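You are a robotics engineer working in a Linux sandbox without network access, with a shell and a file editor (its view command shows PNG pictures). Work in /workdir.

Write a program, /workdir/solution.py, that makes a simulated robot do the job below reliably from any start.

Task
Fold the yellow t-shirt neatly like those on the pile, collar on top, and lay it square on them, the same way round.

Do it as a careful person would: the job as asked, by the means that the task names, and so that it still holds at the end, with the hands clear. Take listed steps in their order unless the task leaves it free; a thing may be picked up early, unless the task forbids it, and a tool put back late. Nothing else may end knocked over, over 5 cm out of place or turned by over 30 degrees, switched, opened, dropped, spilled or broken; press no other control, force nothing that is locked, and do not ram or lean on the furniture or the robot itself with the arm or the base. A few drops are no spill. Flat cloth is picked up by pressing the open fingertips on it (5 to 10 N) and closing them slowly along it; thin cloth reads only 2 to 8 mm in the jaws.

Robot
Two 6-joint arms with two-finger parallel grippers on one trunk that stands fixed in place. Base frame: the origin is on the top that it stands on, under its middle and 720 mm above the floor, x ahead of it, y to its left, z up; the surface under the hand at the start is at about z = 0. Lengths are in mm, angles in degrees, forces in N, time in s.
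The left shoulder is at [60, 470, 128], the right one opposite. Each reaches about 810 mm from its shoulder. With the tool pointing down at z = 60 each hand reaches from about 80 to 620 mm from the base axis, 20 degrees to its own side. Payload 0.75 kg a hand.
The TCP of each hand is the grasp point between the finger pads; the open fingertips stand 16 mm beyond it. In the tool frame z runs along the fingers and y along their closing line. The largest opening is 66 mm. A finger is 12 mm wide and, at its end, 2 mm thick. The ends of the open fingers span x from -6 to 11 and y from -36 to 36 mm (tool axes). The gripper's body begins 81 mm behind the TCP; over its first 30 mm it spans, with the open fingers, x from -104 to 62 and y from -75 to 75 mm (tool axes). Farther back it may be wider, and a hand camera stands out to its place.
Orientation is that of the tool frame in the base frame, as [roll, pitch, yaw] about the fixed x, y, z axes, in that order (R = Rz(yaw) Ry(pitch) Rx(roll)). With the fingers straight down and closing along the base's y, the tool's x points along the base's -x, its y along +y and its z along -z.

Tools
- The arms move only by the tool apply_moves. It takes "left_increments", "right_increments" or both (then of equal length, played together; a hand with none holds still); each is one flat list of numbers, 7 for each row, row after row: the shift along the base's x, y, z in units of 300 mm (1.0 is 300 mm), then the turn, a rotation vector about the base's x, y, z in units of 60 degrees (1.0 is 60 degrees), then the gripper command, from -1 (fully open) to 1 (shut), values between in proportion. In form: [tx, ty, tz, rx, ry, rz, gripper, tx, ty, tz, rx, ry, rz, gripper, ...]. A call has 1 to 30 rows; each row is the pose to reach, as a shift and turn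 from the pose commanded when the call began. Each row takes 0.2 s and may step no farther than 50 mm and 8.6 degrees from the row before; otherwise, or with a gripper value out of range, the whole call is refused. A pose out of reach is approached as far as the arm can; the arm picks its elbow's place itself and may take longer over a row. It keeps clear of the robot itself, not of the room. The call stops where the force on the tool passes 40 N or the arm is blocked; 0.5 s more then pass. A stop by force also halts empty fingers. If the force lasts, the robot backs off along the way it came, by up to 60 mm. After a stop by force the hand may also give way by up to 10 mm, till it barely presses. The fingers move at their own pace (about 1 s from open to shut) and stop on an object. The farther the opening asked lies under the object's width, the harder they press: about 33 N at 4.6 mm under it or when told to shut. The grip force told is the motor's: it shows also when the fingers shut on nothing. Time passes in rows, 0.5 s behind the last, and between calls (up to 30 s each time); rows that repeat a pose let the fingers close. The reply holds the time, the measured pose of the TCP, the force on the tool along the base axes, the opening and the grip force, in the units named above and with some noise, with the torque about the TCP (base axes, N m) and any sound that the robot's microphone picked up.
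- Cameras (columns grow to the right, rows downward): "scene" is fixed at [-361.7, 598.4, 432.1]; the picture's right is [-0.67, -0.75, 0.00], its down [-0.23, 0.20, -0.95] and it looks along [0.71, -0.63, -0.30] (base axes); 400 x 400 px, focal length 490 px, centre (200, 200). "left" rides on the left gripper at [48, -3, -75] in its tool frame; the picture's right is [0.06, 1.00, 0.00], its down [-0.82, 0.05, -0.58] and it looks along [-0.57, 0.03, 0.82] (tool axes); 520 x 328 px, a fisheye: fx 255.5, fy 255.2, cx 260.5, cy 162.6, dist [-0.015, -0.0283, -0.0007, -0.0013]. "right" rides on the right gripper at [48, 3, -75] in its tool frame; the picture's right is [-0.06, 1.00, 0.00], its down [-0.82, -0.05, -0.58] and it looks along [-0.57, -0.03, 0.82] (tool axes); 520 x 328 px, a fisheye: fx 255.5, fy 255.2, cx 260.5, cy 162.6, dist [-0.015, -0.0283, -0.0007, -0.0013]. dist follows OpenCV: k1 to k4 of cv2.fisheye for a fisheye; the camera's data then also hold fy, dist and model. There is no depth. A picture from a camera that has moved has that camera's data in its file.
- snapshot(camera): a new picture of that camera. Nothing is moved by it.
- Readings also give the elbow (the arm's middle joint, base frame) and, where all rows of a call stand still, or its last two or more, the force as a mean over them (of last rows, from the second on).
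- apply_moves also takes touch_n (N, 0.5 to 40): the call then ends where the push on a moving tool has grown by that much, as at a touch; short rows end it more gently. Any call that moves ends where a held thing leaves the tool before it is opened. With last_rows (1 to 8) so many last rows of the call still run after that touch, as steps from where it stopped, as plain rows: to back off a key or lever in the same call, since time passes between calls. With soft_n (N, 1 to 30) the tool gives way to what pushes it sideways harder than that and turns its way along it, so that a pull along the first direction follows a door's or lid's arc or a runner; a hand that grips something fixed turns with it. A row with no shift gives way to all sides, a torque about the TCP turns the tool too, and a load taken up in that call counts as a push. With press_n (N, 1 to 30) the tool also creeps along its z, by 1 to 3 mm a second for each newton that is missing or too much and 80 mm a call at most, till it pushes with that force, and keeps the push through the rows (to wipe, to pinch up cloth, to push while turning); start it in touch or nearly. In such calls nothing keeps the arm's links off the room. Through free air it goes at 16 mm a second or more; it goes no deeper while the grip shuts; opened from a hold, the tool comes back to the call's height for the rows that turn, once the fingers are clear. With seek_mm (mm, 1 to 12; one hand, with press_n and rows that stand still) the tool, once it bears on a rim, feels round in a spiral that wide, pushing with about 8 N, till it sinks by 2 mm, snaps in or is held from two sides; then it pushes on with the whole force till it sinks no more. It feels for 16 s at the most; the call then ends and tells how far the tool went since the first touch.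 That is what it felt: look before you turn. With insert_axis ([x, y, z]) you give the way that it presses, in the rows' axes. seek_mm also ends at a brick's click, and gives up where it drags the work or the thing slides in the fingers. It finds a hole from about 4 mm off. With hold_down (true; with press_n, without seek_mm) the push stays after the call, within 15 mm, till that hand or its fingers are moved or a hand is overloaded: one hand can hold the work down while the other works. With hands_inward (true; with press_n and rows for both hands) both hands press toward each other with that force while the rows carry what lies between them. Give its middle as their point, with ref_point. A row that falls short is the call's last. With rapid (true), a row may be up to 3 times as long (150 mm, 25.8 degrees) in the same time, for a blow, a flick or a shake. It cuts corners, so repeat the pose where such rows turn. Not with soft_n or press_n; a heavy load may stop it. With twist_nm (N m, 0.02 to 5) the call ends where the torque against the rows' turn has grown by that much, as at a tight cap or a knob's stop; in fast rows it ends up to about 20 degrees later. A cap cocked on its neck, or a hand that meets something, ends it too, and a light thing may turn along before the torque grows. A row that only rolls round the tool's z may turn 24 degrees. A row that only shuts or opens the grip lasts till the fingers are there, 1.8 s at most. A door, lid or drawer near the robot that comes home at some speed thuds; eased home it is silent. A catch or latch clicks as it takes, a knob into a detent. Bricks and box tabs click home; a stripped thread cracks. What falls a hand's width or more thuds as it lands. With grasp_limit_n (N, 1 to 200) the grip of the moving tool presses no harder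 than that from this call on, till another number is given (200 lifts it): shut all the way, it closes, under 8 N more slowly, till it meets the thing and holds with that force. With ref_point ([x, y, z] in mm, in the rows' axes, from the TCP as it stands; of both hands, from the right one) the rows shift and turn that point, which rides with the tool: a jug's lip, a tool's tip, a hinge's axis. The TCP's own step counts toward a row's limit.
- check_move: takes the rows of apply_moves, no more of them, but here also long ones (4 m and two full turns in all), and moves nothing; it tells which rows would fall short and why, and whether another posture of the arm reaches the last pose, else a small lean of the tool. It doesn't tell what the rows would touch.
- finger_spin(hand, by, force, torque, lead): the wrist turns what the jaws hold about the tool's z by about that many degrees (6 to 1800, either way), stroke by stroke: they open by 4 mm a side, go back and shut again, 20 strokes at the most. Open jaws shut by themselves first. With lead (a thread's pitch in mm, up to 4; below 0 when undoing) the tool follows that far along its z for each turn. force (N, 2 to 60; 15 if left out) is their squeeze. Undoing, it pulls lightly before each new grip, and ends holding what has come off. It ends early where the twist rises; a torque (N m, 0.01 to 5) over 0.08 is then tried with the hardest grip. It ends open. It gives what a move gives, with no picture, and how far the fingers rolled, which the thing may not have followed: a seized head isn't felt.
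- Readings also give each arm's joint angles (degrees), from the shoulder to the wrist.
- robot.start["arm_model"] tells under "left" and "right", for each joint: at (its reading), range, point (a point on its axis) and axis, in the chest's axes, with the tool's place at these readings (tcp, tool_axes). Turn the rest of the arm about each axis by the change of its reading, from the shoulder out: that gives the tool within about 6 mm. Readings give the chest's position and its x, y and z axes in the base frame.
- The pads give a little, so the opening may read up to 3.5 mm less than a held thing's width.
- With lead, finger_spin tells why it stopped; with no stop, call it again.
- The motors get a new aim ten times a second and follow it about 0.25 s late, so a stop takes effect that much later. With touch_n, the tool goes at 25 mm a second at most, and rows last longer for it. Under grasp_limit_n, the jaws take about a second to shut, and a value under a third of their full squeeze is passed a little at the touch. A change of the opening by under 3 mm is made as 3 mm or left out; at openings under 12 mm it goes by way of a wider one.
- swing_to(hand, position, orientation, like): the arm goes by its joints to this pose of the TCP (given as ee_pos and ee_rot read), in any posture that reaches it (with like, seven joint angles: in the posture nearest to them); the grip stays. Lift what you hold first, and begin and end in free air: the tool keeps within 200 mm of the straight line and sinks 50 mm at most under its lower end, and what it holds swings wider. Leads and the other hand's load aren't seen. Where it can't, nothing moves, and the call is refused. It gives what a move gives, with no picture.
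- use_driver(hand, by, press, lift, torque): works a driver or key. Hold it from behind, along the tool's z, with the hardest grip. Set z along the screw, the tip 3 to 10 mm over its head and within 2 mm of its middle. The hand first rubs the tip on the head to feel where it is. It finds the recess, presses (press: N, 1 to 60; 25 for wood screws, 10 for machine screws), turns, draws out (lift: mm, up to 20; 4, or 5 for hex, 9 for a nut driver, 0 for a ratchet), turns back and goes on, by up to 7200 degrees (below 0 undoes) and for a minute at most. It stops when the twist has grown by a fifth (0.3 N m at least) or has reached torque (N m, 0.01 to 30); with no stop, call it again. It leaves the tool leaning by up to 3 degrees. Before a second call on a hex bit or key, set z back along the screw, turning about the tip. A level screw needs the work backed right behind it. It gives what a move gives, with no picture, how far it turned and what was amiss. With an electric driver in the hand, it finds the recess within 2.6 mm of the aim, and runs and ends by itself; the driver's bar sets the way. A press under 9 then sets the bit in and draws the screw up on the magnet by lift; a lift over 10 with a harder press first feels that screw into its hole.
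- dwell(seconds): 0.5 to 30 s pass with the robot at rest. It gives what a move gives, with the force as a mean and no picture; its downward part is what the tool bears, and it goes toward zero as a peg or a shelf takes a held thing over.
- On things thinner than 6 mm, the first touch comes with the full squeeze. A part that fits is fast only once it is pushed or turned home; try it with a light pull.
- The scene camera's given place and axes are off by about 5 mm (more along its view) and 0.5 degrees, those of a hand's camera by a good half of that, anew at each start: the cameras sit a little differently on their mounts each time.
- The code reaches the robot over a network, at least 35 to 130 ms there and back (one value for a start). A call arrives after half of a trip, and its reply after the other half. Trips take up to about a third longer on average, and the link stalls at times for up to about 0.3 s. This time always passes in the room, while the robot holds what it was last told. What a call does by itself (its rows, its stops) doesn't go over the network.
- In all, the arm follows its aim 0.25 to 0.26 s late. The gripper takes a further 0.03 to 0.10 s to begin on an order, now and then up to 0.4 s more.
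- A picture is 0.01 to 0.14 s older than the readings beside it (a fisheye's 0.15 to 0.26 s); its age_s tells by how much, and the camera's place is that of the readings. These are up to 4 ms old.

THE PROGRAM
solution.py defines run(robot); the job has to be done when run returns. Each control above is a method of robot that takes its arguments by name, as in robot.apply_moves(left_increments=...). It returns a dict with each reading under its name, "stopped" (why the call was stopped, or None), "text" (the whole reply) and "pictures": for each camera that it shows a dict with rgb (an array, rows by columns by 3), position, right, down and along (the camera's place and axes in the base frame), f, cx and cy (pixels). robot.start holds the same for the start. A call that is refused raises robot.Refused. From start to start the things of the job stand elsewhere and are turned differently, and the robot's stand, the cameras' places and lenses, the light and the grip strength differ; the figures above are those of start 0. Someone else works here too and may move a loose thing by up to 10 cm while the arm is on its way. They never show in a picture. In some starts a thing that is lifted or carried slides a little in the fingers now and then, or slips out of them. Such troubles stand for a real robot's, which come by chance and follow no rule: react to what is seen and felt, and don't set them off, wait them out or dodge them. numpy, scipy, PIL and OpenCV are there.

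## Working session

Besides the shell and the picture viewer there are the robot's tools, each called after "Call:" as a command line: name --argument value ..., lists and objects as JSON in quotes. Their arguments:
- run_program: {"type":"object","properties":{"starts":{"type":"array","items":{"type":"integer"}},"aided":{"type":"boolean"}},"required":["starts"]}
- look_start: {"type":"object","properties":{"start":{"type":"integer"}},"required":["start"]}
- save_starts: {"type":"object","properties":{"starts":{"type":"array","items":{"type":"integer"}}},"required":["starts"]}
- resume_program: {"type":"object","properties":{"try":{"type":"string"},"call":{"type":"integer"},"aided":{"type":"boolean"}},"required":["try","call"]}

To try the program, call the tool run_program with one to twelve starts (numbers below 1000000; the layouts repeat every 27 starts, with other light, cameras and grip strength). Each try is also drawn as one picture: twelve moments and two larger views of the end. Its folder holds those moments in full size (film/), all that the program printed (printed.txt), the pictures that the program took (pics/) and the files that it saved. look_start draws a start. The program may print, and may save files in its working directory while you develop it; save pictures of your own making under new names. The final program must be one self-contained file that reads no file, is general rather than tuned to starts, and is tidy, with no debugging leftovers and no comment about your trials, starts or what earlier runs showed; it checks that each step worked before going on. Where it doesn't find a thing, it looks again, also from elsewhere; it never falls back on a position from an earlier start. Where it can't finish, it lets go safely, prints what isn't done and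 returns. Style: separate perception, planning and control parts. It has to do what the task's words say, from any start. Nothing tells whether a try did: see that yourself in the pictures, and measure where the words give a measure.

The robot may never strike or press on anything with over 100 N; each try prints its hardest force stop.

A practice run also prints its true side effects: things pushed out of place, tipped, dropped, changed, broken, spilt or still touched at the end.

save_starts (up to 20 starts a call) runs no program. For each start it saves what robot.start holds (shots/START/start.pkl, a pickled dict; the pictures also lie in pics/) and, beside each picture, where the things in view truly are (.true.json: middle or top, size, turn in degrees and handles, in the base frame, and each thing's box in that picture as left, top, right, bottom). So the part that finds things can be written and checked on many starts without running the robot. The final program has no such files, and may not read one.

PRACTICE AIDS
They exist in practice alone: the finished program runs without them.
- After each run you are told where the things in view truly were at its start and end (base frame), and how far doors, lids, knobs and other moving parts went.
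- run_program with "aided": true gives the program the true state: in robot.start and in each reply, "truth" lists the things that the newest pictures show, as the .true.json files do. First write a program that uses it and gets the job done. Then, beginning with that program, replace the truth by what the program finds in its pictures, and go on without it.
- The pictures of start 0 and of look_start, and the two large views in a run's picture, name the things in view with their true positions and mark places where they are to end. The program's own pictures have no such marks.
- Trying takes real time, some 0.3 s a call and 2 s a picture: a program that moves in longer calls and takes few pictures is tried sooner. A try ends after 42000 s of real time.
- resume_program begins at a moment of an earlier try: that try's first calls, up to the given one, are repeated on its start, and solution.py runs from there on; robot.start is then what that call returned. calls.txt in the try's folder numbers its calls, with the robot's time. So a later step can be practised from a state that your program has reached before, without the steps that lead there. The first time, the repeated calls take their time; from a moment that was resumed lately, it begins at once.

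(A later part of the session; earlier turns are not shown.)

Call:
run_program --starts '[0,1,2,4,6,9,11,13,17,19,20,26]' --aided true

```text
start 0: the program ran to its end; ended at 100 s after 74 calls; force stops 0; side effects: none; picture: runs/012_start0/film.png
truly, at the start (base frame, mm): yellow t-shirt middle [143.0, 121.0, 22.0], its own corners (two of the hem, then the upper outer ends) [[96.0, 91.0, 3.0], [146.0, 127.0, 2.0], [184.0, 64.0, 1.0], [84.0, 229.0, 1.0]], the middle of its top edge [184.0, 162.0, 2.0], 22% lying open; folded t-shirt middle [153.0, -220.0, 31.0], turned -62.0 degrees; folded t-shirt middle [155.0, -232.0, 10.0], turned -65.0 degrees
truly, at the end (base frame, mm): yellow t-shirt middle [143.0, 121.0, 22.0], its own corners (two of the hem, then the upper outer ends) [[96.0, 91.0, 3.0], [146.0, 127.0, 2.0], [184.0, 64.0, 1.0], [84.0, 229.0, 1.0]], the middle of its top edge [184.0, 162.0, 2.0], 22% lying open; folded t-shirt middle [153.0, -220.0, 31.0], turned -62.0 degrees; folded t-shirt middle [155.0, -232.0, 10.0], turned -65.0 degrees
 l p[398.8 200.1 308. ] err[-5.1 -1.7  4.1] F[-3.2  3.4 -3.6] w66.0 r p[ 434.3 -176.5  315.2] err[-0.2  4.6 -8. ] F[3.8 4.4 2.8] w66.0
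[29] t=67.3 real 11.4  l p[330.2 192.4 358.9] err[ 4.4 -3.3 -4.4] F[ 1.1 -0.7 -2.4] w66.0 r p[ 453.6 -244.2  343.8] err[ 0.7 -1.   1.7] F[3.5 1.8 2.6] w66.0
[32] t=69.2 real 3.0  l p[416.9 120.7 344.7] err[-4.2  2.8  9.3] F[-0.4 -0.9  1. ] w66.0 r p[ 441.4 -162.4  286.4] err[-1.4 -5.6  1.9] F[-4.4 -2.9 -3. ] w66.0
[35] t=70.9 real 2.7  l p[490.8 142.6 280. ] err[-0.3 -0.5 -6. ] F[-6.3  4.2 -3.9] w66.0 r p[ 528.9 -203.6  286.5] err[-2.   3.9 -1.5] F[-5.8 -2.5 -4.2] w66.0
[38] t=72.9 real 2.8  l p[365.1 222.8 278.1] err[ 4.9 -0.7  2.3] F[ 3.7 -2.6  1.7] w66.0 r p[ 449.5 -123.   319.1] err[ 2.  -2.4  2.7] F[-6.2 -4.  -4.4] w66.0
[42] t=75.5 real 3.9  l p[354.9 160.8 330.3] err[-1.3  3.1  1.1] F[-5.1  5.  -5.8] w66.0 r p[ 405.6 -232.8  287. ] err[ 0.9  3.8 -1.2] F[3.9 2.5 1.8] w66.0
[45] t=77.7 real 4.2  l p[307.3 217.8 373.7] err[ 1.4 -4.4  0.1] F[ 3.5 -2.7  3.7] w66.0 r p[ 307.6 -232.1  256.3] err[ 0.8 -0.2  3.1] F[3.  3.  1.6] w66.0
[48] t=79.7 real 4.0  l p[300.6 249.7 322.9] err[0.6 2.2 1. ] F[ 3.1 -3.7  3.8] w66.0 r p[ 342.  -328.6  257.9] err[-1.7  0.4  0.2] F[2.7 1.9 1.4] w66.0
[51] t=81.8 real 3.5  l p[378.5 320.9 142.5] err[-6.   1.4  5.9] F[ 0.1 -1.1  1.6] w66.0 r p[ 337.7 -166.1  111.1] err[-3.8 -6.2  1.9] F[-1.9 -1.8  1. ] w66.0
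[54] t=84.3 real 4.6  l p[404.5 299.8 169.9] err[-0.   4.3 -6.8] F[-4.2  1.8 -1.7] w66.0 r p[ 518.1 -169.4   98.6] err[-0.8  0.7 -5.4] F[-7.8 -4.4 -1.7] w66.0
[57] t=86.4 real 3.7  l p[433.2 160.3  85.9] err[-0.9 -0.3 -1.6] F[-5.1  4.4  0. ] w66.0 r p[ 426.1 -207.1   94.4] err[ 3.1  1.4 -3.9] F[ 5.2  3.  -0.3] w66.0
[60] t=89.4 real 5.7  l p[346.1 136.7 180.1] err[ 4.6 -2.6 -3.8] F[ 3.2 -4.   0.5] w66.0 r p[ 400.  -230.7   86.1] err[-2.5  2.2  2.2] F[3.4 3.3 0.4] w66.0
[63] t=91.4 real 3.6  l p[301.5 327.3 170.2] err[-2.3 -1.4  8.9] F[ 2.  -3.9 -0.1] w66.0 r p[ 520.7 -220.1   84.6] err[-2.6 -1.3  1. ] F[-4.7 -3.2 -0.6] w66.0
[66] t=94.0 real 4.8  l p[560.9 273.5  83.5] err[-4.5  2.1 -5.3] F[-7.1  3.5 -0.7] w66.0 r p[ 360.1 -225.2  109.6] err[ 5.9 -1.8  1.1] F[3.8 3.1 0.7] w66.0
[69] t=96.5 real 4.8  l p[396.2 221.2 184. ] err[ 8.3 -0.4 -2.3] F[ 4.2 -3.4  0.7] w66.0 r p[ 564.  -118.4  160.3] err[-5.2  2.1 -4.1] F[-5.7 -4.5 -1.7] w66.0
[72] t=99.7 real 7.4  l p[457.5 163.1 117.6] err[-5.   4.2  1.9] F[-5.   3.3  0.1] w66.0 r p[ 528.3 -235.1   92.1] err[ 2.9  0.3 -3.9] F[ 4.5  2.4 -0.9] w66.0

start 1: the program ran to its end; ended at 66 s after 70 calls; force stops 0; side effects: none; picture: runs/012_start1/film.png
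truly, at the start (base frame, mm): yellow t-shirt middle [163.0, 173.0, 22.0], its own corners (two of the hem, then the upper outer ends) [[120.0, 137.0, 3.0], [166.0, 179.0, 2.0], [211.0, 121.0, 1.0], [92.0, 273.0, 2.0]], the middle of its top edge [199.0, 218.0, 2.0], 22% lying open; folded t-shirt middle [124.0, -203.0, 31.0], turned -59.0 degrees; folded t-shirt middle [127.0, -214.0, 10.0], turned -62.0 degrees
truly, at the end (base frame, mm): yellow t-shirt middle [163.0, 173.0, 22.0], its own corners (two of the hem, then the upper outer ends) [[120.0, 137.0, 3.0], [166.0, 179.0, 2.0], [211.0, 121.0, 1.0], [92.0, 273.0, 2.0]], the middle of its top edge [199.0, 218.0, 2.0], 22% lying open; folded t-shirt middle [124.0, -203.0, 31.0], turned -59.0 degrees; folded t-shirt middle [127.0, -214.0, 10.0], turned -62.0 degrees
truly, parts that move: spice box lid turns from 90 (shut) to 0 (open) degrees: 0 at the start, 0 to 0 on the way, 0 at the end; spice box back wall turns from 90 (shut) to 0 (open) degrees: -0 at the start, -0 to -0 on the way, -0 at the end; spice box lid flap turns from 90 (shut) to 0 (open) degrees: 0 at the start, 0 to 0 on the way, 0 at the end; spice box left lid wing turns from 90 (shut) to 0 (open) degrees: 0 at the start, 0 to 0 on the way, 0 at the end; spice box left back ear turns from 90 (shut) to 0 (open) degrees: 0 at the start, 0 to 0 on the way, 0 at the end
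2] t=34.9 real 4.2  l p[398.  148.2 306.8] err[-4.2  5.3  2.1] F[-4.4  4.4 -3.3] w66.0 r p[ 384.6 -125.7  270.3] err[-3.4 -5.   5.3] F[-3.4 -4.6 -3.3] w66.0
[25] t=36.5 real 2.8  l p[308.5 223.4 372.6] err[ 3.  -5.2  4. ] F[ 2.2 -2.2  3.6] w66.0 r p[ 386.6 -205.7  339.1] err[ 3.9  3.2 -1.3] F[4.9 2.9 3.4] w66.0
[28] t=38.5 real 4.2  l p[471.1 281.2 324.6] err[-4.5  0.7 -4.5] F[-4.   0.6 -3. ] w66.0 r p[ 395.9 -237.4  279.4] err[-3.9 -1.   1.7] F[3.4 2.3 1.8] w66.0
[31] t=40.4 real 3.5  l p[307.2 313.9 350.4] err[6.4 2.7 6.5] F[ 2.5 -0.4  3.1] w66.0 r p[ 410.5 -194.8  274.5] err[-2.  -2.4 -0.4] F[-2.7 -1.9 -1.9] w66.0
[34] t=42.6 real 4.1  l p[398.1 165.6 278.9] err[-6.   1.  -6.8] F[-2.4  2.5 -1.8] w66.0 r p[ 335.  -194.5  261.7] err[4.4 0.5 1.2] F[4.7 2.9 2.4] w66.0
[38] t=44.1 real 2.6  l p[343.3 239.1 295.4] err[ 5.  -2.2  3.8] F[ 2.8 -2.7  2.4] w66.0 r p[ 392.6 -197.5  267.8] err[-4.9 -2.4 -0.5] F[-3.8 -2.4 -1.3] w66.0
[41] t=46.1 real 2.7  l p[372.4 195.8 286.9] err[-2.5  3.2 -0.3] F[-3.1  3.1 -2.6] w66.0 r p[ 347.4 -132.2  270.7] err[6.1 0.4 4.9] F[1.  1.4 2.1] w66.0
[44] t=48.2 real 3.2  l p[336.1 194.6 306.8] err[ 5.3 -2.4 -1.8] F[ 3.  -3.   3.7] w66.0 r p[ 311.7 -236.4  299.5] err[-3.2  3.7 -7.6] F[-0.3 -1.2 -2.7] w66.0
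[47] t=50.4 real 3.7  l p[417.  277.2 196.1] err[-8.2 -0.   5.4] F[ 0.1 -0.9  1.1] w66.0 r p[ 464.2 -248.9  151.2] err[-4.9 -4.3  3.9] F[-5.8 -3.  -0.8] w66.0
[50] t=52.1 real 2.7  l p[388.7 209.6 187.5] err[ 0.5  3.7 -4.3] F[-3.5  3.6 -1.7] w66.0 r p[ 331.  -282.9  132.3] err[6.9 2.5 2.7] F[3.7 2.1 0.6] w66.0
[53] t=55.2 real 4.9  l p[371.4 232.   92.1] err[-0.7 -5.5 -2. ] F[ 3.1 -3.6 -0.5] w66.0 r p[ 449.6 -112.8  164.3] err[-3.7 -1.8 -4.5] F[-6.4 -6.5 -3.3] w66.0
[56] t=57.5 real 3.4  l p[314.8 165.2  91.3] err[2.2 6.  4.5] F[-0.1  0.8 -0.1] w66.0 r p[ 396.7 -269.2  197.5] err[0.7 6.2 1.5] F[3.4 3.1 1.3] w66.0
[59] t=59.5 real 3.0  l p[461.  190.7 164.7] err[-3.1 -4.1 -3.3] F[-4.5  3.8 -1.7] w66.0 r p[ 377.4 -252.5  195. ] err[ 2.7 -3.8 -1. ] F[3.7 2.4 0.7] w66.0
[62] t=61.3 real 2.8  l p[520.  171.4 190.6] err[-1.  -2.5 -1.1] F[-6.9  5.2 -3.1] w66.0 r p[ 498.6 -223.5  170. ] err[-6.9  0.7 -2.7] F[-4.6 -1.9 -1.8] w66.0
[65] t=62.9 real 3.2  l p[494.7 234.4 110.9] err[ 5.1  4.8 -5.5] F[ 4.8 -3.4 -1. ] w66.0 r p[ 487.7 -241.1  181.7] err[ 4.4  3.1 -2.6] F[4.8 3.4 0.6] w66.0
[68] t=65.2 real 4.7  l p[517.4 176.8 112.9] err[-4.6 -2.5  5.4] F[-7.1  3.5 -1.7] w66.0 r p[ 490.2 -126.5  141.2] err[-3.  -8.4  1.5] F[-4.2 -3.6 -0.7] w66.0

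start 2: the program ran to its end; ended at 90 s after 72 calls; force stops 0; side effects: none; picture: runs/012_start2/film.png
truly, at the start (base frame, mm): yellow t-shirt middle [189.0, 171.0, 22.0], its own corners (two of the hem, then the upper outer ends) [[139.0, 146.0, 3.0], [193.0, 177.0, 2.0], [224.0, 110.0, 1.0], [141.0, 284.0, 1.0]], the middle of its top edge [234.0, 207.0, 2.0], 22% lying open; folded t-shirt middle [171.0, -217.0, 31.0], turned -104.0 degrees; folded t-shirt middle [167.0, -226.0, 10.0], turned -106.0 degrees
truly, at the end (base frame, mm): yellow t-shirt middle [189.0, 171.0, 22.0], its own corners (two of the hem, then the upper outer ends) [[139.0, 146.0, 3.0], [193.0, 177.0, 2.0], [224.0, 110.0, 1.0], [141.0, 284.0, 1.0]], the middle of its top edge [234.0, 207.0, 2.0], 22% lying open; folded t-shirt middle [171.0, -217.0, 31.0], turned -104.0 degrees; folded t-shirt middle [167.0, -226.0, 10.0], turned -106.0 degrees
5.2 real 3.2  l p[474.8 130.6 312.5] err[-0.   4.7 -2.5] F[-5.2  4.  -2.8] w66.0 r p[ 530.2 -168.6  371.6] err[ 2.1 -1.6  0.1] F[1.1 0.9 2.3] w66.0
[27] t=57.2 real 2.9  l p[461.2 301.5 255. ] err[ 2.7 -4.8  1.7] F[ 5.3 -0.6  1.8] w66.0 r p[ 524.6 -161.4  293.7] err[ 4.4 -0.5 -9.5] F[6.8 3.9 4. ] w66.0
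[30] t=59.4 real 4.2  l p[510.6 217.1 344.9] err[-1.1  4.4 -4.3] F[-5.3  2.7 -3.5] w66.0 r p[ 360.4 -110.5  383.5] err[0.4 2.7 6.3] F[3.4 3.8 4. ] w66.0
[33] t=61.3 real 3.5  l p[361.2 139.8 357.7] err[ 6.8 -1.8  1.9] F[ 4.3 -3.7  3.1] w66.0 r p[ 306.2 -243.8  338.6] err[-5.3 -0.9  6.9] F[1.5 1.3 4. ] w66.0
[36] t=63.5 real 3.7  l p[378.1 131.  427.9] err[-7.9 -2.7  2.3] F[-5.6  2.6 -5.9] w66.0 r p[ 358.1 -176.6  300. ] err[-2.6 -3.6 -3.4] F[-3.2 -3.  -3.2] w66.0
[40] t=66.3 real 4.2  l p[382.3 112.8 280.9] err[0.8 2.6 0.8] F[-6.7  7.1 -6.2] w66.0 r p[ 398.5 -135.9  277. ] err[ 1.4 -0.8 -1.1] F[-4.2 -4.3 -2.3] w66.0
[43] t=68.8 real 3.6  l p[304.8 230.6 340.6] err[ 2.2 -5.5  0.7] F[ 3.9 -3.6  3.5] w66.0 r p[ 344.7 -176.7  255. ] err[ 4.5  2.8 -1.5] F[4.1 3.5 2. ] w66.0
[46] t=70.3 real 2.6  l p[336.3 180.6 328.9] err[-0.9  6.9  0.7] F[-4.1  4.9 -4.5] w66.0 r p[ 313.1 -219.7  296.2] err[-3.2  5.1  3. ] F[2.7 2.9 2.6] w66.0
[49] t=72.7 real 3.8  l p[306.  190.1 190.1] err[ 1.2 -0.9 -2.3] F[ 3.8 -5.1  1.8] w66.0 r p[ 375.6 -307.2   88.2] err[-4.3 -4.2  4.2] F[1.1 0.7 0.9] w66.0
[52] t=76.0 real 7.4  l p[362.  128.   96.5] err[-6.   3.8  2. ] F[-4.3  5.  -0.6] w66.0 r p[ 494.6 -121.8   83.5] err[ 0.7 -5.3 -6.9] F[-7.4 -5.2 -1.2] w66.0
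[55] t=77.9 real 4.9  l p[481.3 111.1 191.5] err[ 1.8 -4.1 -5.4] F[-7.5  6.8 -3.5] w66.0 r p[ 326.8 -119.9  164.8] err[ 3.6  2.6 -3.6] F[3.  4.  0.3] w66.0
[58] t=80.2 real 4.7  l p[474.2 271.4 176.3] err[ 4.  -2.6 -2.7] F[ 5.4 -3.5  1.5] w66.0 r p[ 503.2 -299.5  149.4] err[-5.  -1.3  6.2] F[-5.9 -0.9 -1. ] w66.0
[61] t=82.1 real 3.4  l p[454.3 297.2 192.7] err[-0.5  3.3  3.3] F[ 4.9 -2.3  1.4] w66.0 r p[ 439.1 -215.3  142.8] err[ 3.   0.9 -5.6] F[5.5 3.6 0.7] w66.0
[64] t=84.6 real 4.8  l p[373.  212.5 122.5] err[-0.5  0.8  1.8] F[ 3.9 -2.7 -0.5] w66.0 r p[ 367.1 -245.5  114.5] err[ 0.3 -0.4  5.2] F[3.2 1.9 1. ] w66.0
[67] t=86.7 real 3.4  l p[309.8 309.8 192.7] err[-0.9 -0.8  6.9] F[ 2.5 -2.2  1.3] w66.0 r p[ 541.1 -229.5  117.7] err[-3.4  1.7 -0.4] F[-5.5 -3.8 -1.6] w66.0
[70] t=89.8 real 6.5  l p[403.5 313.6 183.9] err[-3.4  0.5 -3.6] F[-4.3  1.4 -1.2] w66.0 r p[ 364.  -162.2   92.3] err[ 5.2 -1.2 -1.2] F[ 2.7  3.4 -1.4] w66.0

start 4: the program ran to its end; ended at 62 s after 69 calls; force stops 0; side effects: none; picture: runs/012_start4/film.png
truly, at the start (base frame, mm): yellow t-shirt middle [167.0, -18.0, 22.0], its own corners (two of the hem, then the upper outer ends) [[121.0, -49.0, 3.0], [171.0, -11.0, 2.0], [210.0, -74.0, 1.0], [105.0, 88.0, 2.0]], the middle of its top edge [207.0, 24.0, 2.0], 22% lying open; folded t-shirt middle [136.0, -240.0, 31.0], turned -89.0 degrees; folded t-shirt middle [135.0, -249.0, 10.0], turned -91.0 degrees
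truly, at the end (base frame, mm): yellow t-shirt middle [167.0, -18.0, 22.0], its own corners (two of the hem, then the upper outer ends) [[121.0, -49.0, 3.0], [171.0, -11.0, 2.0], [210.0, -74.0, 1.0], [105.0, 88.0, 2.0]], the middle of its top edge [207.0, 24.0, 2.0], 22% lying open; folded t-shirt middle [136.0, -240.0, 31.0], turned -89.0 degrees; folded t-shirt middle [135.0, -249.0, 10.0], turned -91.0 degrees
al 4.5  l p[322.3 160.2 292.7] err[-1.6  4.6 -7.2] F[-3.5  1.8 -2.2] w66.0 r p[ 317.6 -244.6  365.2] err[-1.6  1.4  8. ] F[2.6 2.9 2.8] w66.0
[24] t=30.4 real 3.2  l p[346.5 178.7 427.6] err[ 0.9 -5.5  0.9] F[-2.8  2.1 -5.6] w66.0 r p[ 320.7 -128.9  385.3] err[-3.2 -3.3 -3.6] F[-3.4 -3.3 -5.3] w66.0
[27] t=32.5 real 3.9  l p[322.4 187.2 365.9] err[7.3 0.8 2.6] F[ 4.3 -2.6  2.7] w66.0 r p[ 329.4 -111.8  309.4] err[ 3.5  2.3 -2.5] F[3.7 3.5 2.5] w66.0
[30] t=35.1 real 4.9  l p[315.4 142.8 426.5] err[-3.3  1.8 -0.8] F[-3.2  3.4 -5.1] w66.0 r p[ 499.7 -322.6  413. ] err[-1.5 -1.8  1.7] F[-2.3 -0.9 -3. ] w66.0
[33] t=38.4 real 6.2  l p[342.2 115.9 329.3] err[-0.8  0.1  2.8] F[ 1.5 -1.3  3. ] w66.0 r p[ 370.2 -197.7  299.6] err[2.1 0.8 0.1] F[4.5 3.1 2.7] w66.0
[37] t=40.2 real 3.5  l p[301.7 239.1 250.8] err[ 0.3 -2.8 -0.2] F[ 2.8 -3.4  1.3] w66.0 r p[ 376.2 -178.1  252.6] err[-5.4 -2.8  2.5] F[-5.1 -4.9 -2.8] w66.0
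[40] t=42.1 real 3.7  l p[395.9 167.1 263.5] err[-2.3  5.1 -3. ] F[-5.   4.6 -3.7] w66.0 r p[ 350.5 -187.   341.9] err[2.4 2.1 0.8] F[-4.4 -4.2 -4.5] w66.0
[43] t=45.4 real 6.1  l p[355.4 158.4 334.2] err[ 2.5 -2.   1.3] F[-4.5  5.2 -5.8] w66.0 r p[ 309.5 -263.1  320.7] err[-0.   4.1 -0.2] F[3.4 3.9 3.7] w66.0
[46] t=47.7 real 4.7  l p[380.6 187.3  89. ] err[-4.7 -1.4 -3.4] F[ 4.5 -3.2 -0.9] w66.0 r p[ 439.4 -175.5  131.2] err[-6.4 -6.2 -1.5] F[-5.9 -1.7 -0.9] w66.0
[49] t=50.4 real 4.4  l p[400.4 117.6 148.1] err[1.2 5.  0.8] F[-3.8  4.9 -2. ] w66.0 r p[ 371.6 -230.   128.7] err[ 4.1  3.5 -2.2] F[4.5 4.2 1.1] w66.0
[52] t=52.3 real 3.0  l p[413.6 289.5 140.3] err[-0.2 -6.2  0.3] F[ 5.6 -2.3  0.5] w66.0 r p[ 345.8 -140.7  179.6] err[-0.8 -5.   1.4] F[-3.7 -4.  -1.8] w66.0
[55] t=54.2 real 2.9  l p[566.1 260.  112.8] err[-4.   1.  -1.2] F[-8.4  3.4 -2. ] w66.0 r p[ 431.7 -243.7   96.4] err[-0.1  4.5  5.4] F[-0.5  0.3  1.1] w66.0
[58] t=56.1 real 3.3  l p[446.8 207.  176.3] err[ 7.   0.1 -4.2] F[ 6.  -2.9  1.7] w66.0 r p[ 459.5 -226.7  172.2] err[  0.5  -4.6 -16.7] F[-0.4 -0.4 -2.5] w66.0
[61] t=57.8 real 3.0  l p[525.8 329.7 168. ] err[-4.3  1.1  9.5] F[-1.   0.6  1.8] w66.0 r p[ 447.3 -288.7  168.9] err[2.3 5.1 8.8] F[4.9 2.4 0.7] w66.0
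[64] t=60.0 real 3.4  l p[399.  236.1 189.3] err[ 3.4 -0.7 -5.8] F[ 4.7 -3.7  1.2] w66.0 r p[ 554.6 -159.5   96.5] err[-3.5 -5.2  0. ] F[-8.5 -4.5 -1.4] w66.0
[67] t=62.2 real 3.4  l p[459.9 247.1 172.3] err[-3.6 -1.1  7.8] F[ 0.3 -1.3  1.2] w66.0 r p[ 429.1 -236.6   82.1] err[ 1.8  1.6 -1. ] F[ 4.6  1.7 -0.2] w66.0

start 6: the program ran to its end; ended at 82 s after 72 calls; force stops 0; side effects: none; picture: runs/012_start6/film.png
truly, at the start (base frame, mm): yellow t-shirt middle [152.0, 171.0, 22.0], its own corners (two of the hem, then the upper outer ends) [[103.0, 145.0, 3.0], [156.0, 177.0, 2.0], [188.0, 110.0, 1.0], [103.0, 284.0, 2.0]], the middle of its top edge [197.0, 208.0, 2.0], 22% lying open; folded t-shirt middle [144.0, -160.0, 31.0], turned -93.0 degrees; folded t-shirt middle [142.0, -171.0, 10.0], turned -96.0 degrees
truly, at the end (base frame, mm): yellow t-shirt middle [152.0, 171.0, 22.0], its own corners (two of the hem, then the upper outer ends) [[103.0, 145.0, 3.0], [156.0, 177.0, 2.0], [188.0, 110.0, 1.0], [103.0, 284.0, 2.0]], the middle of its top edge [197.0, 208.0, 2.0], 22% lying open; folded t-shirt middle [144.0, -160.0, 31.0], turned -93.0 degrees; folded t-shirt middle [142.0, -171.0, 10.0], turned -96.0 degrees
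truly, parts that move: spice box left lid wing turns from 90 (shut) to 0 (open) degrees: 0 at the start, 0 to 0 on the way, 0 at the end; spice box left back ear turns from 90 (shut) to 0 (open) degrees: 0 at the start, 0 to 0 on the way, 0 at the end
3.3  l p[510.6 201.8 301.5] err[ 5.4  2.2 -8.1] F[ 7.4 -4.1  2.8] w66.0 r p[ 433.  -274.5  407.1] err[-2.8  0.1 -4.4] F[-4.7 -1.1 -4.9] w66.0
[27] t=53.2 real 3.0  l p[387.3 246.1 292.7] err[-2.6 -0.5 10.5] F[ 2.6 -2.   1.9] w66.0 r p[ 409.5 -146.9  271.6] err[-0.7 -0.8  6.4] F[1.  0.  2.4] w66.0
[30] t=55.2 real 4.2  l p[519.  199.6 325.6] err[-1.1  3.7 -4. ] F[-4.6  3.2 -4. ] w66.0 r p[ 312.8 -118.1  282.1] err[ 1.1  0.1 -8.3] F[-2.3 -2.5 -4. ] w66.0
[33] t=57.7 real 4.4  l p[356.3 308.  275.7] err[ 0.5 -4.2  3.3] F[ 3.5 -2.   2.4] w66.0 r p[ 496.1 -215.2  339.2] err[-0.6 -0.   1.5] F[-6.8 -1.9 -5.6] w66.0
[36] t=59.3 real 2.9  l p[416.8 201.9 283.7] err[-3.1  2.9 -1.9] F[-3.8  2.5 -2.9] w66.0 r p[ 360.1 -206.6  287. ] err[5.2 0.4 2.4] F[4.7 2.7 2.2] w66.0
[40] t=61.2 real 3.5  l p[408.1 229.4 275. ] err[ 3.2 -4.  -2. ] F[ 2.7 -2.2  1.4] w66.0 r p[ 354.2 -125.4  276.2] err[-5.3 -2.  -0.5] F[-3.4 -4.4 -3.5] w66.0
[43] t=64.2 real 6.1  l p[386.2 137.  275.7] err[-0.2  4.4  4.4] F[-4.8  5.6 -3.1] w66.0 r p[ 321.5 -157.1  296. ] err[ 4.4  3.9 -3. ] F[3.6 3.8 2. ] w66.0
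[46] t=66.7 real 4.4  l p[303.4 145.4 303.8] err[ 1.3 -3.3 -4.1] F[ 1.5 -1.5  0. ] w66.0 r p[ 332.9 -281.4  344.5] err[-2.3  0.5 -1.1] F[-0.9 -0.8 -3.7] w66.0
[49] t=68.8 real 3.5  l p[475.9 120.4 125.4] err[-7.8  3.1  2.5] F[-6.8  5.5 -1.8] w66.0 r p[ 309.2 -197.2  117.3] err[-0.7 -4.4 12. ] F[0.7 0.  1. ] w66.0
[52] t=70.4 real 2.6  l p[342.2 110.4 107.6] err[ 6.5 -0.5 -4.4] F[ 4.2 -4.   0.1] w66.0 r p[ 444.3 -144.   139.2] err[-3.3  0.1 -8.9] F[-6.5 -5.2 -1.4] w66.0
[55] t=72.9 real 4.9  l p[471.9 239.8 184. ] err[-3.9 -0.7  4.7] F[-6.1  2.6 -2.3] w66.0 r p[ 508.  -145.6   83.7] err[-2.9  0.7 -1.1] F[-7.9 -5.4 -0.9] w66.0
[58] t=74.2 real 2.7  l p[511.4 325.6 184.5] err[ 3.1 -2.5 -7. ] F[ 5.2 -2.9  0.1] w66.0 r p[ 409.7 -137.4  129.1] err[ 9.7  0.3 -2.6] F[4.7 4.9 1.2] w66.0
[61] t=75.6 real 3.0  l p[380.7 306.  110.1] err[-0.7  4.7  9. ] F[ 4.9 -2.4 -0.7] w66.0 r p[ 370.2 -268.1  189.5] err[-5.5  3.2  4.5] F[3.7 2.2 1.1] w66.0
[64] t=77.7 real 5.5  l p[417.1 228.  190. ] err[-1.6  0.6 -3.3] F[-3.1  2.2 -2.2] w66.0 r p[ 567.  -256.1  155.3] err[-4.4 -4.3 -3.9] F[-6.7 -3.  -1.3] w66.0
[67] t=79.5 real 4.0  l p[335.9 131.3 118.2] err[ 1.9 -0.7  8.3] F[0.2 0.  1.7] w66.0 r p[ 360.6 -201.9  146.5] err[ 7.8 -1.   4.3] F[3.3 3.5 0.9] w66.0
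[70] t=81.6 real 4.2  l p[565.9 251.6 110.4] err[-2.5  0.7 -6.9] F[-7.5  3.7 -0.8] w66.0 r p[ 529.3 -248.7  101.1] err[-8.3  2.  -4.9] F[-5.  -2.7 -0.9] w66.0

start 9: the program ran to its end; ended at 64 s after 70 calls; force stops 0; side effects: none; picture: runs/012_start9/film.png
truly, at the start (base frame, mm): yellow t-shirt middle [170.0, 194.0, 22.0], its own corners (two of the hem, then the upper outer ends) [[114.0, 193.0, 3.0], [176.0, 198.0, 2.0], [175.0, 124.0, 1.0], [175.0, 317.0, 1.0]], the middle of its top edge [226.0, 208.0, 2.0], 22% lying open; folded t-shirt middle [155.0, -223.0, 31.0], turned -101.0 degrees; folded t-shirt middle [151.0, -235.0, 10.0], turned -104.0 degrees
truly, at the end (base frame, mm): yellow t-shirt middle [170.0, 194.0, 22.0], its own corners (two of the hem, then the upper outer ends) [[114.0, 193.0, 3.0], [176.0, 198.0, 2.0], [175.0, 124.0, 1.0], [175.0, 317.0, 1.0]], the middle of its top edge [226.0, 208.0, 2.0], 22% lying open; folded t-shirt middle [155.0, -223.0, 31.0], turned -101.0 degrees; folded t-shirt middle [151.0, -235.0, 10.0], turned -104.0 degrees
truly, parts that move: spice box left lid wing turns from 90 (shut) to 0 (open) degrees: 0 at the start, 0 to 0 on the way, 0 at the end; spice box left back ear turns from 90 (shut) to 0 (open) degrees: 0 at the start, 0 to 0 on the way, 0 at the end
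al 3.3  l p[351.8 215.4 383.1] err[ 5.8 -2.7 -6.2] F[ 2.3 -1.   2. ] w65.9 r p[ 357.9 -147.1  455.7] err[ 0.3 -1.1  6.4] F[5.4 1.9 5.4] w65.9
[25] t=35.3 real 5.1  l p[325.3 305.6 495. ] err[2.6 0.8 0.5] F[-1.1 -0.6 -2.8] w65.9 r p[ 370.8 -273.2  284.2] err[-7.  -0.6  4.9] F[3.5 2.4 2.3] w65.9
[28] t=37.5 real 5.9  l p[513.3 247.7 263.8] err[-7.9  4.8  6.3] F[-0.4  0.6  0.6] w65.9 r p[ 429.6 -199.   310.1] err[-2.2 -4.8 -3.7] F[-5.1 -3.8 -3.3] w65.9
[31] t=39.2 real 3.8  l p[472.5 254.8 325.4] err[ 3.6 -4.8 -7.5] F[ 4.2 -2.4  2.3] w65.9 r p[ 389.5 -204.4  408.7] err[0.8 6.7 0.6] F[-5.  -2.5 -6. ] w65.9
[34] t=41.5 real 5.0  l p[317.4 181.  351.6] err[ 0.1 -1.4  2.4] F[ 2.4 -2.6  0.5] w65.9 r p[ 447.8 -254.8  288.4] err[ 1.8 -2.1 -1.3] F[4.4 1.9 1.8] w65.9
[38] t=44.4 real 6.4  l p[320.4 195.8 360.2] err[0.2 1.4 1.3] F[ 2.7 -2.8  2.2] w65.9 r p[ 355.6 -137.5  336.5] err[-1.6 -2.1  3.2] F[-4.3 -5.3 -5.8] w65.9
[41] t=46.7 real 4.8  l p[336.1 238.9 320.1] err[-2.7  3.6  1.8] F[-3.4  2.9 -4.3] w65.9 r p[ 320.9 -128.2  262.8] err[ 3.7  1.8 -5.4] F[4.6 5.6 3.3] w65.9
[44] t=48.2 real 3.1  l p[383.2 311.5 254.2] err[ 1.7 -2.6 -1.8] F[ 5.2 -2.1  1.7] w65.9 r p[ 303.8 -122.8  271.4] err[ 0.2 -1.7 -3.5] F[-0.6  0.3 -2.5] w65.9
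[47] t=50.6 real 5.4  l p[462.1 324.6 132.5] err[-3.5  0.9  4.4] F[-1.2 -0.1  1.3] w65.9 r p[ 358.8 -221.   103. ] err[-6.2  2.3  7.1] F[3.4 3.7 0. ] w65.9
[50] t=52.5 real 3.3  l p[478.4 280.2  99.6] err[-3.3  4.1 -4.2] F[-4.7  3.   0.1] w65.9 r p[ 399.7 -271.7  172.6] err[-0.3 -1.  -5.2] F[-1.   0.9 -2.3] w65.9
[53] t=55.0 real 4.1  l p[509.2 320.9  85. ] err[ 3.  -5.9  4. ] F[ 1.1 -0.5  2.3] w65.9 r p[ 317.8 -119.    91.8] err[ 2.5 -3.5 10.8] F[ 0.1 -0.3  2.2] w65.9
[56] t=56.8 real 3.3  l p[398.  314.3 132.1] err[ 2.3  3.5 -3.2] F[ 4.1 -2.   0.3] w65.9 r p[ 514.7 -118.1  120.1] err[-2.8  1.8 -8.9] F[-6.9 -6.2 -2.5] w65.9
[59] t=58.9 real 3.6  l p[402.3 217.8  87.6] err[-4.2  3.1  0.6] F[-3.9  1.4 -0.4] w65.9 r p[ 505.4 -320.    95.9] err[-0.6  1.1 -0.5] F[ 4.3  2.1 -0.1] w65.9
[62] t=60.0 real 1.9  l p[398.4 263.3 140.3] err[ 3.3 -8.7 -1.1] F[ 4.1 -2.9  1.3] w65.9 r p[ 447.8 -328.   103.4] err[0.7 0.5 2.4] F[ 4.   3.4 -0.6] w65.9
[65] t=61.8 real 3.2  l p[540.4 252.9 175.7] err[-5.6  4.  -4.2] F[-4.6  2.  -0.4] w65.9 r p[ 414.6 -292.   123. ] err[-1.3 -5.5  2.7] F[-2.8 -2.1  0. ] w65.9
[68] t=63.5 real 2.7  l p[411.7 156.5 113.9] err[7.3 3.2 3.1] F[ 3.4 -1.8  0.3] w65.9 r p[ 519.8 -258.8   92.8] err[-1.8 -1.1 -2.2] F[-3.7 -3.1  0. ] w65.9

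start 11: the program ran to its end; ended at 61 s after 70 calls; force stops 0; side effects: none; picture: runs/012_start11/film.png
truly, at the start (base frame, mm): yellow t-shirt middle [160.0, 116.0, 22.0], its own corners (two of the hem, then the upper outer ends) [[123.0, 74.0, 3.0], [161.0, 123.0, 2.0], [215.0, 73.0, 1.0], [73.0, 203.0, 2.0]], the middle of its top edge [187.0, 167.0, 2.0], 22% lying open; folded t-shirt middle [122.0, -217.0, 31.0], turned -70.0 degrees; folded t-shirt middle [124.0, -223.0, 10.0], turned -72.0 degrees
truly, at the end (base frame, mm): yellow t-shirt middle [160.0, 116.0, 22.0], its own corners (two of the hem, then the upper outer ends) [[123.0, 74.0, 3.0], [161.0, 123.0, 2.0], [215.0, 73.0, 1.0], [73.0, 203.0, 2.0]], the middle of its top edge [187.0, 167.0, 2.0], 22% lying open
t=27.8 real 4.2  l p[521.9 267.8 285.8] err[-3.   3.6  4. ] F[1.3 0.1 2.4] w66.0 r p[ 338.3 -287.8  365.8] err[-1.8 -4.7 11.1] F[2.7 2.2 2.7] w66.0
[25] t=30.1 real 3.9  l p[512.7 235.3 322.5] err[ 1.1  2.  -6.5] F[-5.7  1.7 -4.8] w66.0 r p[ 317.4 -143.3  397.2] err[ 0.9 -2.7 -2.9] F[-4.  -3.8 -4.7] w66.0
[28] t=32.0 real 3.6  l p[342.1 174.3 441.5] err[ 4.1 -5.7  3.1] F[ 2.5 -1.9  3.8] w66.0 r p[ 330.  -249.   460.5] err[0.8 6.  0.7] F[2.7 1.9 2.4] w66.0
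[31] t=34.3 real 4.3  l p[434.2 188.7 259. ] err[-6.7  1.9  4.2] F[ 0.3 -1.   2.5] w66.0 r p[ 546.5 -152.9  272.1] err[-5.9 -5.6 -6. ] F[-7.  -3.9 -3.9] w66.0
[34] t=37.6 real 6.9  l p[447.5 253.1 300.2] err[-1.  -0.4 -7. ] F[-4.9  1.2 -3.3] w66.0 r p[ 341.3 -135.3  346.5] err[ 7.5  4.6 -3.5] F[-0.1  0.7 -3.1] w66.0
[38] t=41.0 real 6.6  l p[314.1 201.1 318.5] err[3.8 3.4 3.9] F[-3.7  3.9 -5.1] w66.0 r p[ 398.5 -165.7  271.5] err[-3.8 -0.1  4.3] F[5.2 4.1 3.2] w66.0
[41] t=42.5 real 3.2  l p[316.6 231.8 266.5] err[ 0.1 -4.4 -0.1] F[ 3.4 -2.7  3. ] w66.0 r p[ 370.9 -151.2  259.4] err[-1.5 -5.6  4.2] F[-4.7 -4.1 -4.1] w66.0
[44] t=44.7 real 3.9  l p[326.3 148.1 279.4] err[-0.   5.7 -1.5] F[-4.1  5.6 -3.6] w66.0 r p[ 332.4 -229.4  335. ] err[ 2.1  5.  -4.7] F[-0.5  0.1 -3.4] w66.0
[47] t=46.9 real 3.6  l p[335.7 255.2 167. ] err[-1.8 -5.5  1. ] F[ 3.3 -3.2  1.4] w66.0 r p[ 419.7 -153.   189.7] err[-2.5 -5.7  8.9] F[-1.  -1.1  1.1] w66.0
[50] t=48.8 real 3.0  l p[517.8 282.3  99.8] err[-6.2  3.8 -2.4] F[-7.3  2.9 -1.2] w66.0 r p[ 382.9 -234.6  138.5] err[-0.8  4.9 -6. ] F[5.4 4.  0.7] w66.0
[53] t=50.7 real 4.3  l p[393.1 236.7  91.5] err[ 7.1  1.  -1.3] F[ 4.3 -3.1 -0.5] w66.0 r p[ 389.  -190.9  171. ] err[-0.4 -7.   2.3] F[-4.1 -4.2 -1.4] w66.0
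[56] t=52.5 real 3.2  l p[345.6 182.6 126.8] err[-1.9  2.6 -4. ] F[ 0.   0.5 -2.4] w66.0 r p[ 305.8 -311.6  134.7] err[0.8 5.5 3. ] F[3.4 2.8 0.4] w66.0
[59] t=55.0 real 4.2  l p[455.1 175.1 127.4] err[-2.1 -3.4  5.1] F[-5.3  3.9 -1.2] w66.0 r p[ 496.4 -258.7  148.4] err[-3.4 -6.  -5. ] F[-4.8 -2.3 -1.1] w66.0
[62] t=56.8 real 2.8  l p[420.9 303.4 162.1] err[4.7 0.6 0.3] F[ 4.1 -1.7  0.4] w66.0 r p[ 460.  -198.3   96.9] err[4.8 1.3 6.9] F[0.3 1.  2. ] w66.0
[65] t=58.6 real 3.4  l p[373.5 247.3  84.3] err[-6.7  0.5  3.2] F[-3.7  2.2  0. ] w66.0 r p[ 514.2 -145.2  168.6] err[-3.4  0.  -9.1] F[-4.8 -4.7 -1.7] w66.0
[68] t=60.6 real 3.1  l p[534.6 117.2 170.3] err[ 2.9  2.1 -7.5] F[-4.3  4.7 -1.3] w66.0 r p[ 560.6 -323.1  167.7] err[1.2 1.6 2.2] F[-8.3 -2.1 -3. ] w66.0

start 13: the program ran to its end; ended at 88 s after 72 calls; force stops 0; side effects: none; picture: runs/012_start13/film.png
truly, at the start (base frame, mm): yellow t-shirt middle [209.0, 184.0, 22.0], its own corners (two of the hem, then the upper outer ends) [[162.0, 154.0, 3.0], [212.0, 190.0, 2.0], [250.0, 127.0, 1.0], [149.0, 292.0, 2.0]], the middle of its top edge [250.0, 225.0, 2.0], 22% lying open; folded t-shirt middle [114.0, -205.0, 31.0], turned -105.0 degrees; folded t-shirt middle [110.0, -213.0, 10.0], turned -108.0 degrees
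truly, at the end (base frame, mm): yellow t-shirt middle [209.0, 184.0, 22.0], its own corners (two of the hem, then the upper outer ends) [[162.0, 154.0, 3.0], [212.0, 190.0, 2.0], [250.0, 127.0, 1.0], [149.0, 292.0, 2.0]], the middle of its top edge [250.0, 225.0, 2.0], 22% lying open; folded t-shirt middle [114.0, -205.0, 31.0], turned -105.0 degrees
truly, parts that move: spice box lid turns from 90 (shut) to 0 (open) degrees: 0 at the start, 0 to 0 on the way, 0 at the end; spice box lid flap turns from 90 (shut) to 0 (open) degrees: 0 at the start, 0 to 0 on the way, 0 at the end; spice box back wall turns from 90 (shut) to 0 (open) degrees: -0 at the start, -0 to -0 on the way, -0 at the end
4.1  l p[358.4 229.8 300.6] err[-0.4  6.9  5.7] F[ 4.1 -1.6  2.2] w66.0 r p[ 343.3 -121.7  298.7] err[-3.7 -2.8  0.8] F[-3.8 -5.  -3.8] w66.0
[27] t=57.4 real 4.0  l p[416.4 158.  257.5] err[-2.8  1.8 -3.6] F[-2.9  3.6 -2.8] w66.0 r p[ 371.2 -168.2  363.3] err[ 0.9  6.9 -1.4] F[3.5 2.4 2.7] w66.0
[30] t=59.5 real 3.1  l p[326.5 137.9 255.7] err[ 2.9 -5.  -2.2] F[ 3.4 -3.1  1.8] w66.0 r p[ 307.5 -180.5  278.1] err[ 2.6 -6.5  8.7] F[1.1 0.4 1.6] w66.0
[33] t=61.8 real 3.7  l p[369.2 252.2 476.8] err[ 1.7 -1.3  2.5] F[-3.5  1.2 -5.8] w66.0 r p[ 423.7 -116.1  249.7] err[ -8.8   1.2 -11. ] F[-4.8 -3.1 -3.4] w66.0
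[36] t=64.1 real 3.4  l p[317.3 124.3 286.9] err[ 1.4 -0.6 -3.8] F[ 4.  -3.4  0.6] w66.0 r p[ 327.7 -197.7  352.7] err[8.2 3.  6.9] F[3.5 2.1 2.9] w66.0
[40] t=66.3 real 3.1  l p[326.  255.1 356.5] err[-4.1 -3.8  0.5] F[ 0.2 -0.5 -1.9] w66.0 r p[ 371.9 -117.5  265.1] err[-4.2 -5.  -2.1] F[-4.4 -4.  -4.2] w66.0
[43] t=68.4 real 3.3  l p[352.9 143.5 285.4] err[-1.4  6.9  4.6] F[-3.8  4.8 -3.8] w66.0 r p[ 343.8 -225.2  254.8] err[2.4 5.6 0.3] F[3.4 3.2 0.8] w66.0
[46] t=71.1 real 5.0  l p[372.  139.3 264.8] err[-4.7 -1.6  0.2] F[-3.9  3.2 -2.1] w66.0 r p[ 337.5 -151.3  337.3] err[ 2.1 -3.6  1.4] F[-5.1 -5.3 -4.8] w66.0
[49] t=73.5 real 4.4  l p[360.6 180.8  75. ] err[-0.1  1.5 -5.3] F[ 3.9 -4.  -1.8] w66.0 r p[ 465.  -209.3  106.2] err[-1.2 -0.4  4.8] F[ 0.7 -0.7  2.6] w66.0
[52] t=75.4 real 3.0  l p[419.3 190.5  96.6] err[-1.5  0.2  3.3] F[-4.1  3.4  0.1] w66.0 r p[ 394.1 -152.3   96.8] err[ -1.5  -3.  -11.3] F[ 3.9  3.8 -0.3] w66.0
[55] t=77.5 real 4.0  l p[420.  138.4  98.8] err[3.2 4.4 0.5] F[-5.4  4.3 -0.5] w66.0 r p[ 317.6 -118.   132.1] err[-0.2  2.9  0.1] F[3.8 4.2 0.8] w66.0
[58] t=79.7 real 5.3  l p[456.7 138.8 177.6] err[-1.9 -7.2 -1.7] F[-5.9  4.2 -2.2] w66.0 r p[ 520.5 -176.6   93.9] err[-2.  -0.8  4.4] F[-6.3 -4.5 -0.4] w66.0
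[61] t=81.6 real 3.6  l p[396.4 192.2 153.9] err[ 3.   3.  -5.2] F[ 4.9 -3.5  0.7] w66.0 r p[ 326.8 -139.9  121.7] err[ 1.5 -0.6 -7.1] F[3.4 4.1 0. ] w66.0
[64] t=84.0 real 4.4  l p[472.9 249.2 186.6] err[-2.1 -3.1  1.5] F[ 3.6 -4.2 -0.1] w66.0 r p[ 418.8 -323.1  123.1] err[-0.6  0.9  5.8] F[4.2 2.1 0.4] w66.0
[67] t=86.0 real 3.7  l p[341.2 156.5 143.3] err[7.1 2.6 1.4] F[ 3.1 -3.3 -0.6] w66.0 r p[ 422.7 -176.7  101.3] err[-2.8 -4.7 -1. ] F[-4.2 -2.7 -0.4] w66.0
[70] t=87.7 real 3.1  l p[453.1 179.6 157. ] err[-6.5  3.   2.4] F[-3.3  3.  -1.2] w66.0 r p[ 552.4 -174.3  127. ] err[-1.6  7.6 -1.4] F[-4.9 -4.4 -0.9] w66.0

start 17: the program ran to its end; ended at 56 s after 68 calls; force stops 0; side effects: none; picture: runs/012_start17/film.png
truly, at the start (base frame, mm): yellow t-shirt middle [133.0, 101.0, 22.0], its own corners (two of the hem, then the upper outer ends) [[80.0, 84.0, 3.0], [138.0, 106.0, 2.0], [158.0, 35.0, 1.0], [105.0, 221.0, 2.0]], the middle of its top edge [184.0, 129.0, 2.0], 22% lying open; folded t-shirt middle [59.0, -225.0, 31.0], turned -95.0 degrees
truly, at the end (base frame, mm): yellow t-shirt middle [133.0, 101.0, 22.0], its own corners (two of the hem, then the upper outer ends) [[80.0, 84.0, 3.0], [138.0, 106.0, 2.0], [158.0, 35.0, 1.0], [105.0, 221.0, 2.0]], the middle of its top edge [184.0, 129.0, 2.0], 22% lying open
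truly, parts that move: spice box lid flap turns from 90 (shut) to 0 (open) degrees: 0 at the start, 0 to 0 on the way, 0 at the end; spice box lid turns from 90 (shut) to 0 (open) degrees: 0 at the start, 0 to 0 on the way, 0 at the end; spice box back wall turns from 90 (shut) to 0 (open) degrees: -0 at the start, -0 to -0 on the way, -0 at the end; spice box left lid wing turns from 90 (shut) to 0 (open) degrees: 0 at the start, 0 to 0 on the way, 0 at the end
400.5 161.6 388.7] err[ 8.9 -4.8 -4.8] F[ 0.6  0.  -2.4] w66.0 r p[ 424.  -193.   333.7] err[ 6.3 -2.9 -2.5] F[5.5 1.8 3.1] w66.0
[23] t=21.1 real 5.3  l p[328.2 150.5 298.2] err[-6.3  2.5  6.4] F[ 2.2 -3.3  1. ] w66.0 r p[ 436.8 -248.5  494.9] err[-2.9  1.8  4.8] F[-0.7 -1.  -1.7] w66.0
[26] t=23.5 real 3.8  l p[412.1 239.3 392.7] err[-3.8 -1.7  2.2] F[-3.7  1.5 -3.6] w66.0 r p[ 523.  -178.3  283.2] err[-3.1 -1.9 -1.5] F[-3.3 -2.4 -1.2] w66.0
[29] t=26.1 real 4.4  l p[485.9 272.5 413.3] err[ 2.5  1.1 -0.5] F[-3.4  0.3 -2.1] w66.0 r p[ 316.2 -158.   377.3] err[ 5.4  3.3 -2. ] F[3.9 4.2 3.8] w66.0
[32] t=28.8 real 5.3  l p[343.5 114.3 359.4] err[ 3.4 -3.1 -4. ] F[ 3.9 -3.5  3.7] w66.0 r p[ 324.1 -123.1  384.3] err[-5.9 -1.7  1.8] F[-4.9 -2.9 -4.9] w66.0
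[36] t=31.3 real 3.6  l p[314.4 199.6 267.5] err[-3.2  1.9  5.9] F[ 3.1 -2.8  1.9] w66.0 r p[ 322.2 -306.5  505.9] err[ 7.   1.7 -1.5] F[-1.1  0.4 -3.8] w66.0
[39] t=34.3 real 5.5  l p[312.5 199.5 250.7] err[-0.4  1.7 -1.4] F[ 3.2 -2.5  1.2] w66.0 r p[ 379.8 -131.8  274.4] err[-8.3 -2.4  6.3] F[-0.3 -1.2 -0.2] w66.0
[42] t=37.5 real 5.8  l p[317.5 247.9 278.4] err[-0.7  2.9  3.2] F[-3.   3.7 -2.8] w66.0 r p[ 351.7 -131.8  299.3] err[  6.4   2.1 -13.8] F[ 1.1 -0.2 -2.8] w66.0
[45] t=40.1 real 4.7  l p[447.7 205.4  78.8] err[-7.2 -0.4 -1.5] F[-4.9  3.3 -0.1] w66.0 r p[ 300.8 -257.2  111.7] err[-5.1  1.5 14.8] F[2.9 3.7 0. ] w66.0
[48] t=42.5 real 3.8  l p[473.1 178.7 160.7] err[ 6.2  1.8 -2.6] F[-5.4  4.5 -1.8] w66.0 r p[ 524.1 -209.9  119.1] err[-2.6 -3.5 -8.1] F[-7.  -3.9 -1. ] w66.0
[51] t=45.4 real 4.3  l p[402.5 158.1 192.7] err[ 4.4 -3.7 -3.5] F[ 5.1 -4.7  1.7] w66.0 r p[ 431.6 -182.3  140.9] err[ 4.2 -0.9 -3.9] F[5.5 4.5 0.1] w66.0
[54] t=47.6 real 3.3  l p[548.3 259.9 158.1] err[-4.2  1.7  4.3] F[-1.4  1.3  0.4] w66.0 r p[ 553.9 -239.6   93.4] err[-4.9  0.2  6.2] F[-8.2 -2.4 -2.1] w66.0
[57] t=50.1 real 3.5  l p[524.2 199.3 102. ] err[ 0.3  1.1 -9.6] F[ 5.5 -4.1 -0.5] w66.0 r p[ 478.2 -291.   102. ] err[ 1.4  2.3 -3.6] F[4.6 2.9 0.1] w66.0
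[60] t=51.9 real 2.8  l p[538.1 319.2 155.9] err[-0.7 -0.3 -1.4] F[-0.2 -0.5 -2.9] w66.0 r p[ 519.1 -254.5  135.6] err[-2.5 -5.3  1.6] F[-4.8 -2.6  0.1] w66.0
[63] t=53.9 real 2.7  l p[573.6 222.7 101.7] err[-2.8  0.5  9.5] F[-5.7  3.3 -0.3] w66.0 r p[ 476.6 -253.6  178.6] err[2.4 1.1 2.3] F[-5.3 -2.  -2.2] w66.0
[66] t=56.1 real 3.2  l p[395.9 312.4  97.4] err[ 7.1 -0.8  2.4] F[ 3.6 -1.8 -0.9] w66.0 r p[ 542.4 -152.2  110.1] err[0.3 3.  2.6] F[ 1.3 -0.3  1.4] w66.0

start 19: the program ran to its end; ended at 46 s after 68 calls; force stops 0; side effects: none; picture: runs/012_start19/film.png
truly, at the start (base frame, mm): yellow t-shirt middle [229.0, 130.0, 22.0], its own corners (two of the hem, then the upper outer ends) [[175.0, 112.0, 3.0], [233.0, 135.0, 2.0], [254.0, 64.0, 1.0], [198.0, 249.0, 1.0]], the middle of its top edge [278.0, 159.0, 2.0], 22% lying open; folded t-shirt middle [84.0, -214.0, 31.0], turned -87.0 degrees; folded t-shirt middle [85.0, -222.0, 10.0], turned -90.0 degrees
truly, at the end (base frame, mm): yellow t-shirt middle [229.0, 130.0, 22.0], its own corners (two of the hem, then the upper outer ends) [[175.0, 112.0, 3.0], [233.0, 135.0, 2.0], [254.0, 64.0, 1.0], [198.0, 249.0, 1.0]], the middle of its top edge [278.0, 159.0, 2.0], 22% lying open; folded t-shirt middle [84.0, -214.0, 31.0], turned -87.0 degrees; folded t-shirt middle [85.0, -222.0, 10.0], turned -90.0 degrees
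truly, parts that move: spice box lid flap turns from 90 (shut) to 0 (open) degrees: 0 at the start, 0 to 0 on the way, 0 at the end; spice box lid turns from 90 (shut) to 0 (open) degrees: 0 at the start, 0 to 0 on the way, 0 at the end; spice box back wall turns from 90 (shut) to 0 (open) degrees: -0 at the start, -0 to -0 on the way, -0 at the end; spice box left lid wing turns from 90 (shut) to 0 (open) degrees: 0 at the start, 0 to 0 on the way, 0 at the end
al 3.8  l p[443.2 212.  419.8] err[ 2.3  0.1 -1.8] F[-4.   2.9 -4.5] w65.9 r p[ 419.1 -216.7  327.4] err[-5.3 -2.4  0.8] F[-3.7 -2.5 -2.5] w65.9
[23] t=18.9 real 5.7  l p[406.  200.  311.5] err[-1.4 -3.6 -2.6] F[ 5.4 -2.4  3.4] w65.9 r p[ 464.  -215.8  322.4] err[ 3.3 -3.7  0.4] F[-5.3 -3.6 -4.7] w65.9
[26] t=21.0 real 4.4  l p[356.  129.5 327. ] err[-2.4  1.3  4.8] F[-4.5  5.2 -4.6] w65.9 r p[ 333.9 -163.7  353.4] err[2.5 3.9 1. ] F[3.2 2.4 2.4] w65.9
[29] t=22.8 real 3.8  l p[367.1 220.6 265.2] err[ 0.6 -0.9 -0.8] F[ 3.1 -2.   1.8] w65.9 r p[ 461.2 -115.8  334.3] err[-2.9 -1.6 -3.8] F[-5.4 -2.7 -3.3] w65.9
[32] t=25.4 real 4.9  l p[326.  132.  283.4] err[-0.4  4.5  1.1] F[-4.   3.6 -2.8] w65.9 r p[ 343.4 -153.1  264.2] err[3.3 2.3 1.7] F[2.6 3.6 1.2] w65.9
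[36] t=27.8 real 4.0  l p[366.9 172.8 283.1] err[ 0.6 -6.8 -4.7] F[ 5.4 -4.1  3.6] w65.9 r p[ 307.3 -289.2  348.2] err[-2.2  2.9  0.3] F[-0.8  0.  -1.9] w65.9
[39] t=29.4 real 2.7  l p[378.3 215.3 267.1] err[-2.1  1.8 10.8] F[-0.7 -1.2  1.4] w65.9 r p[ 378.8 -216.2  271.5] err[-3.  -8.3  3.4] F[-4.  -2.7 -3.2] w65.9
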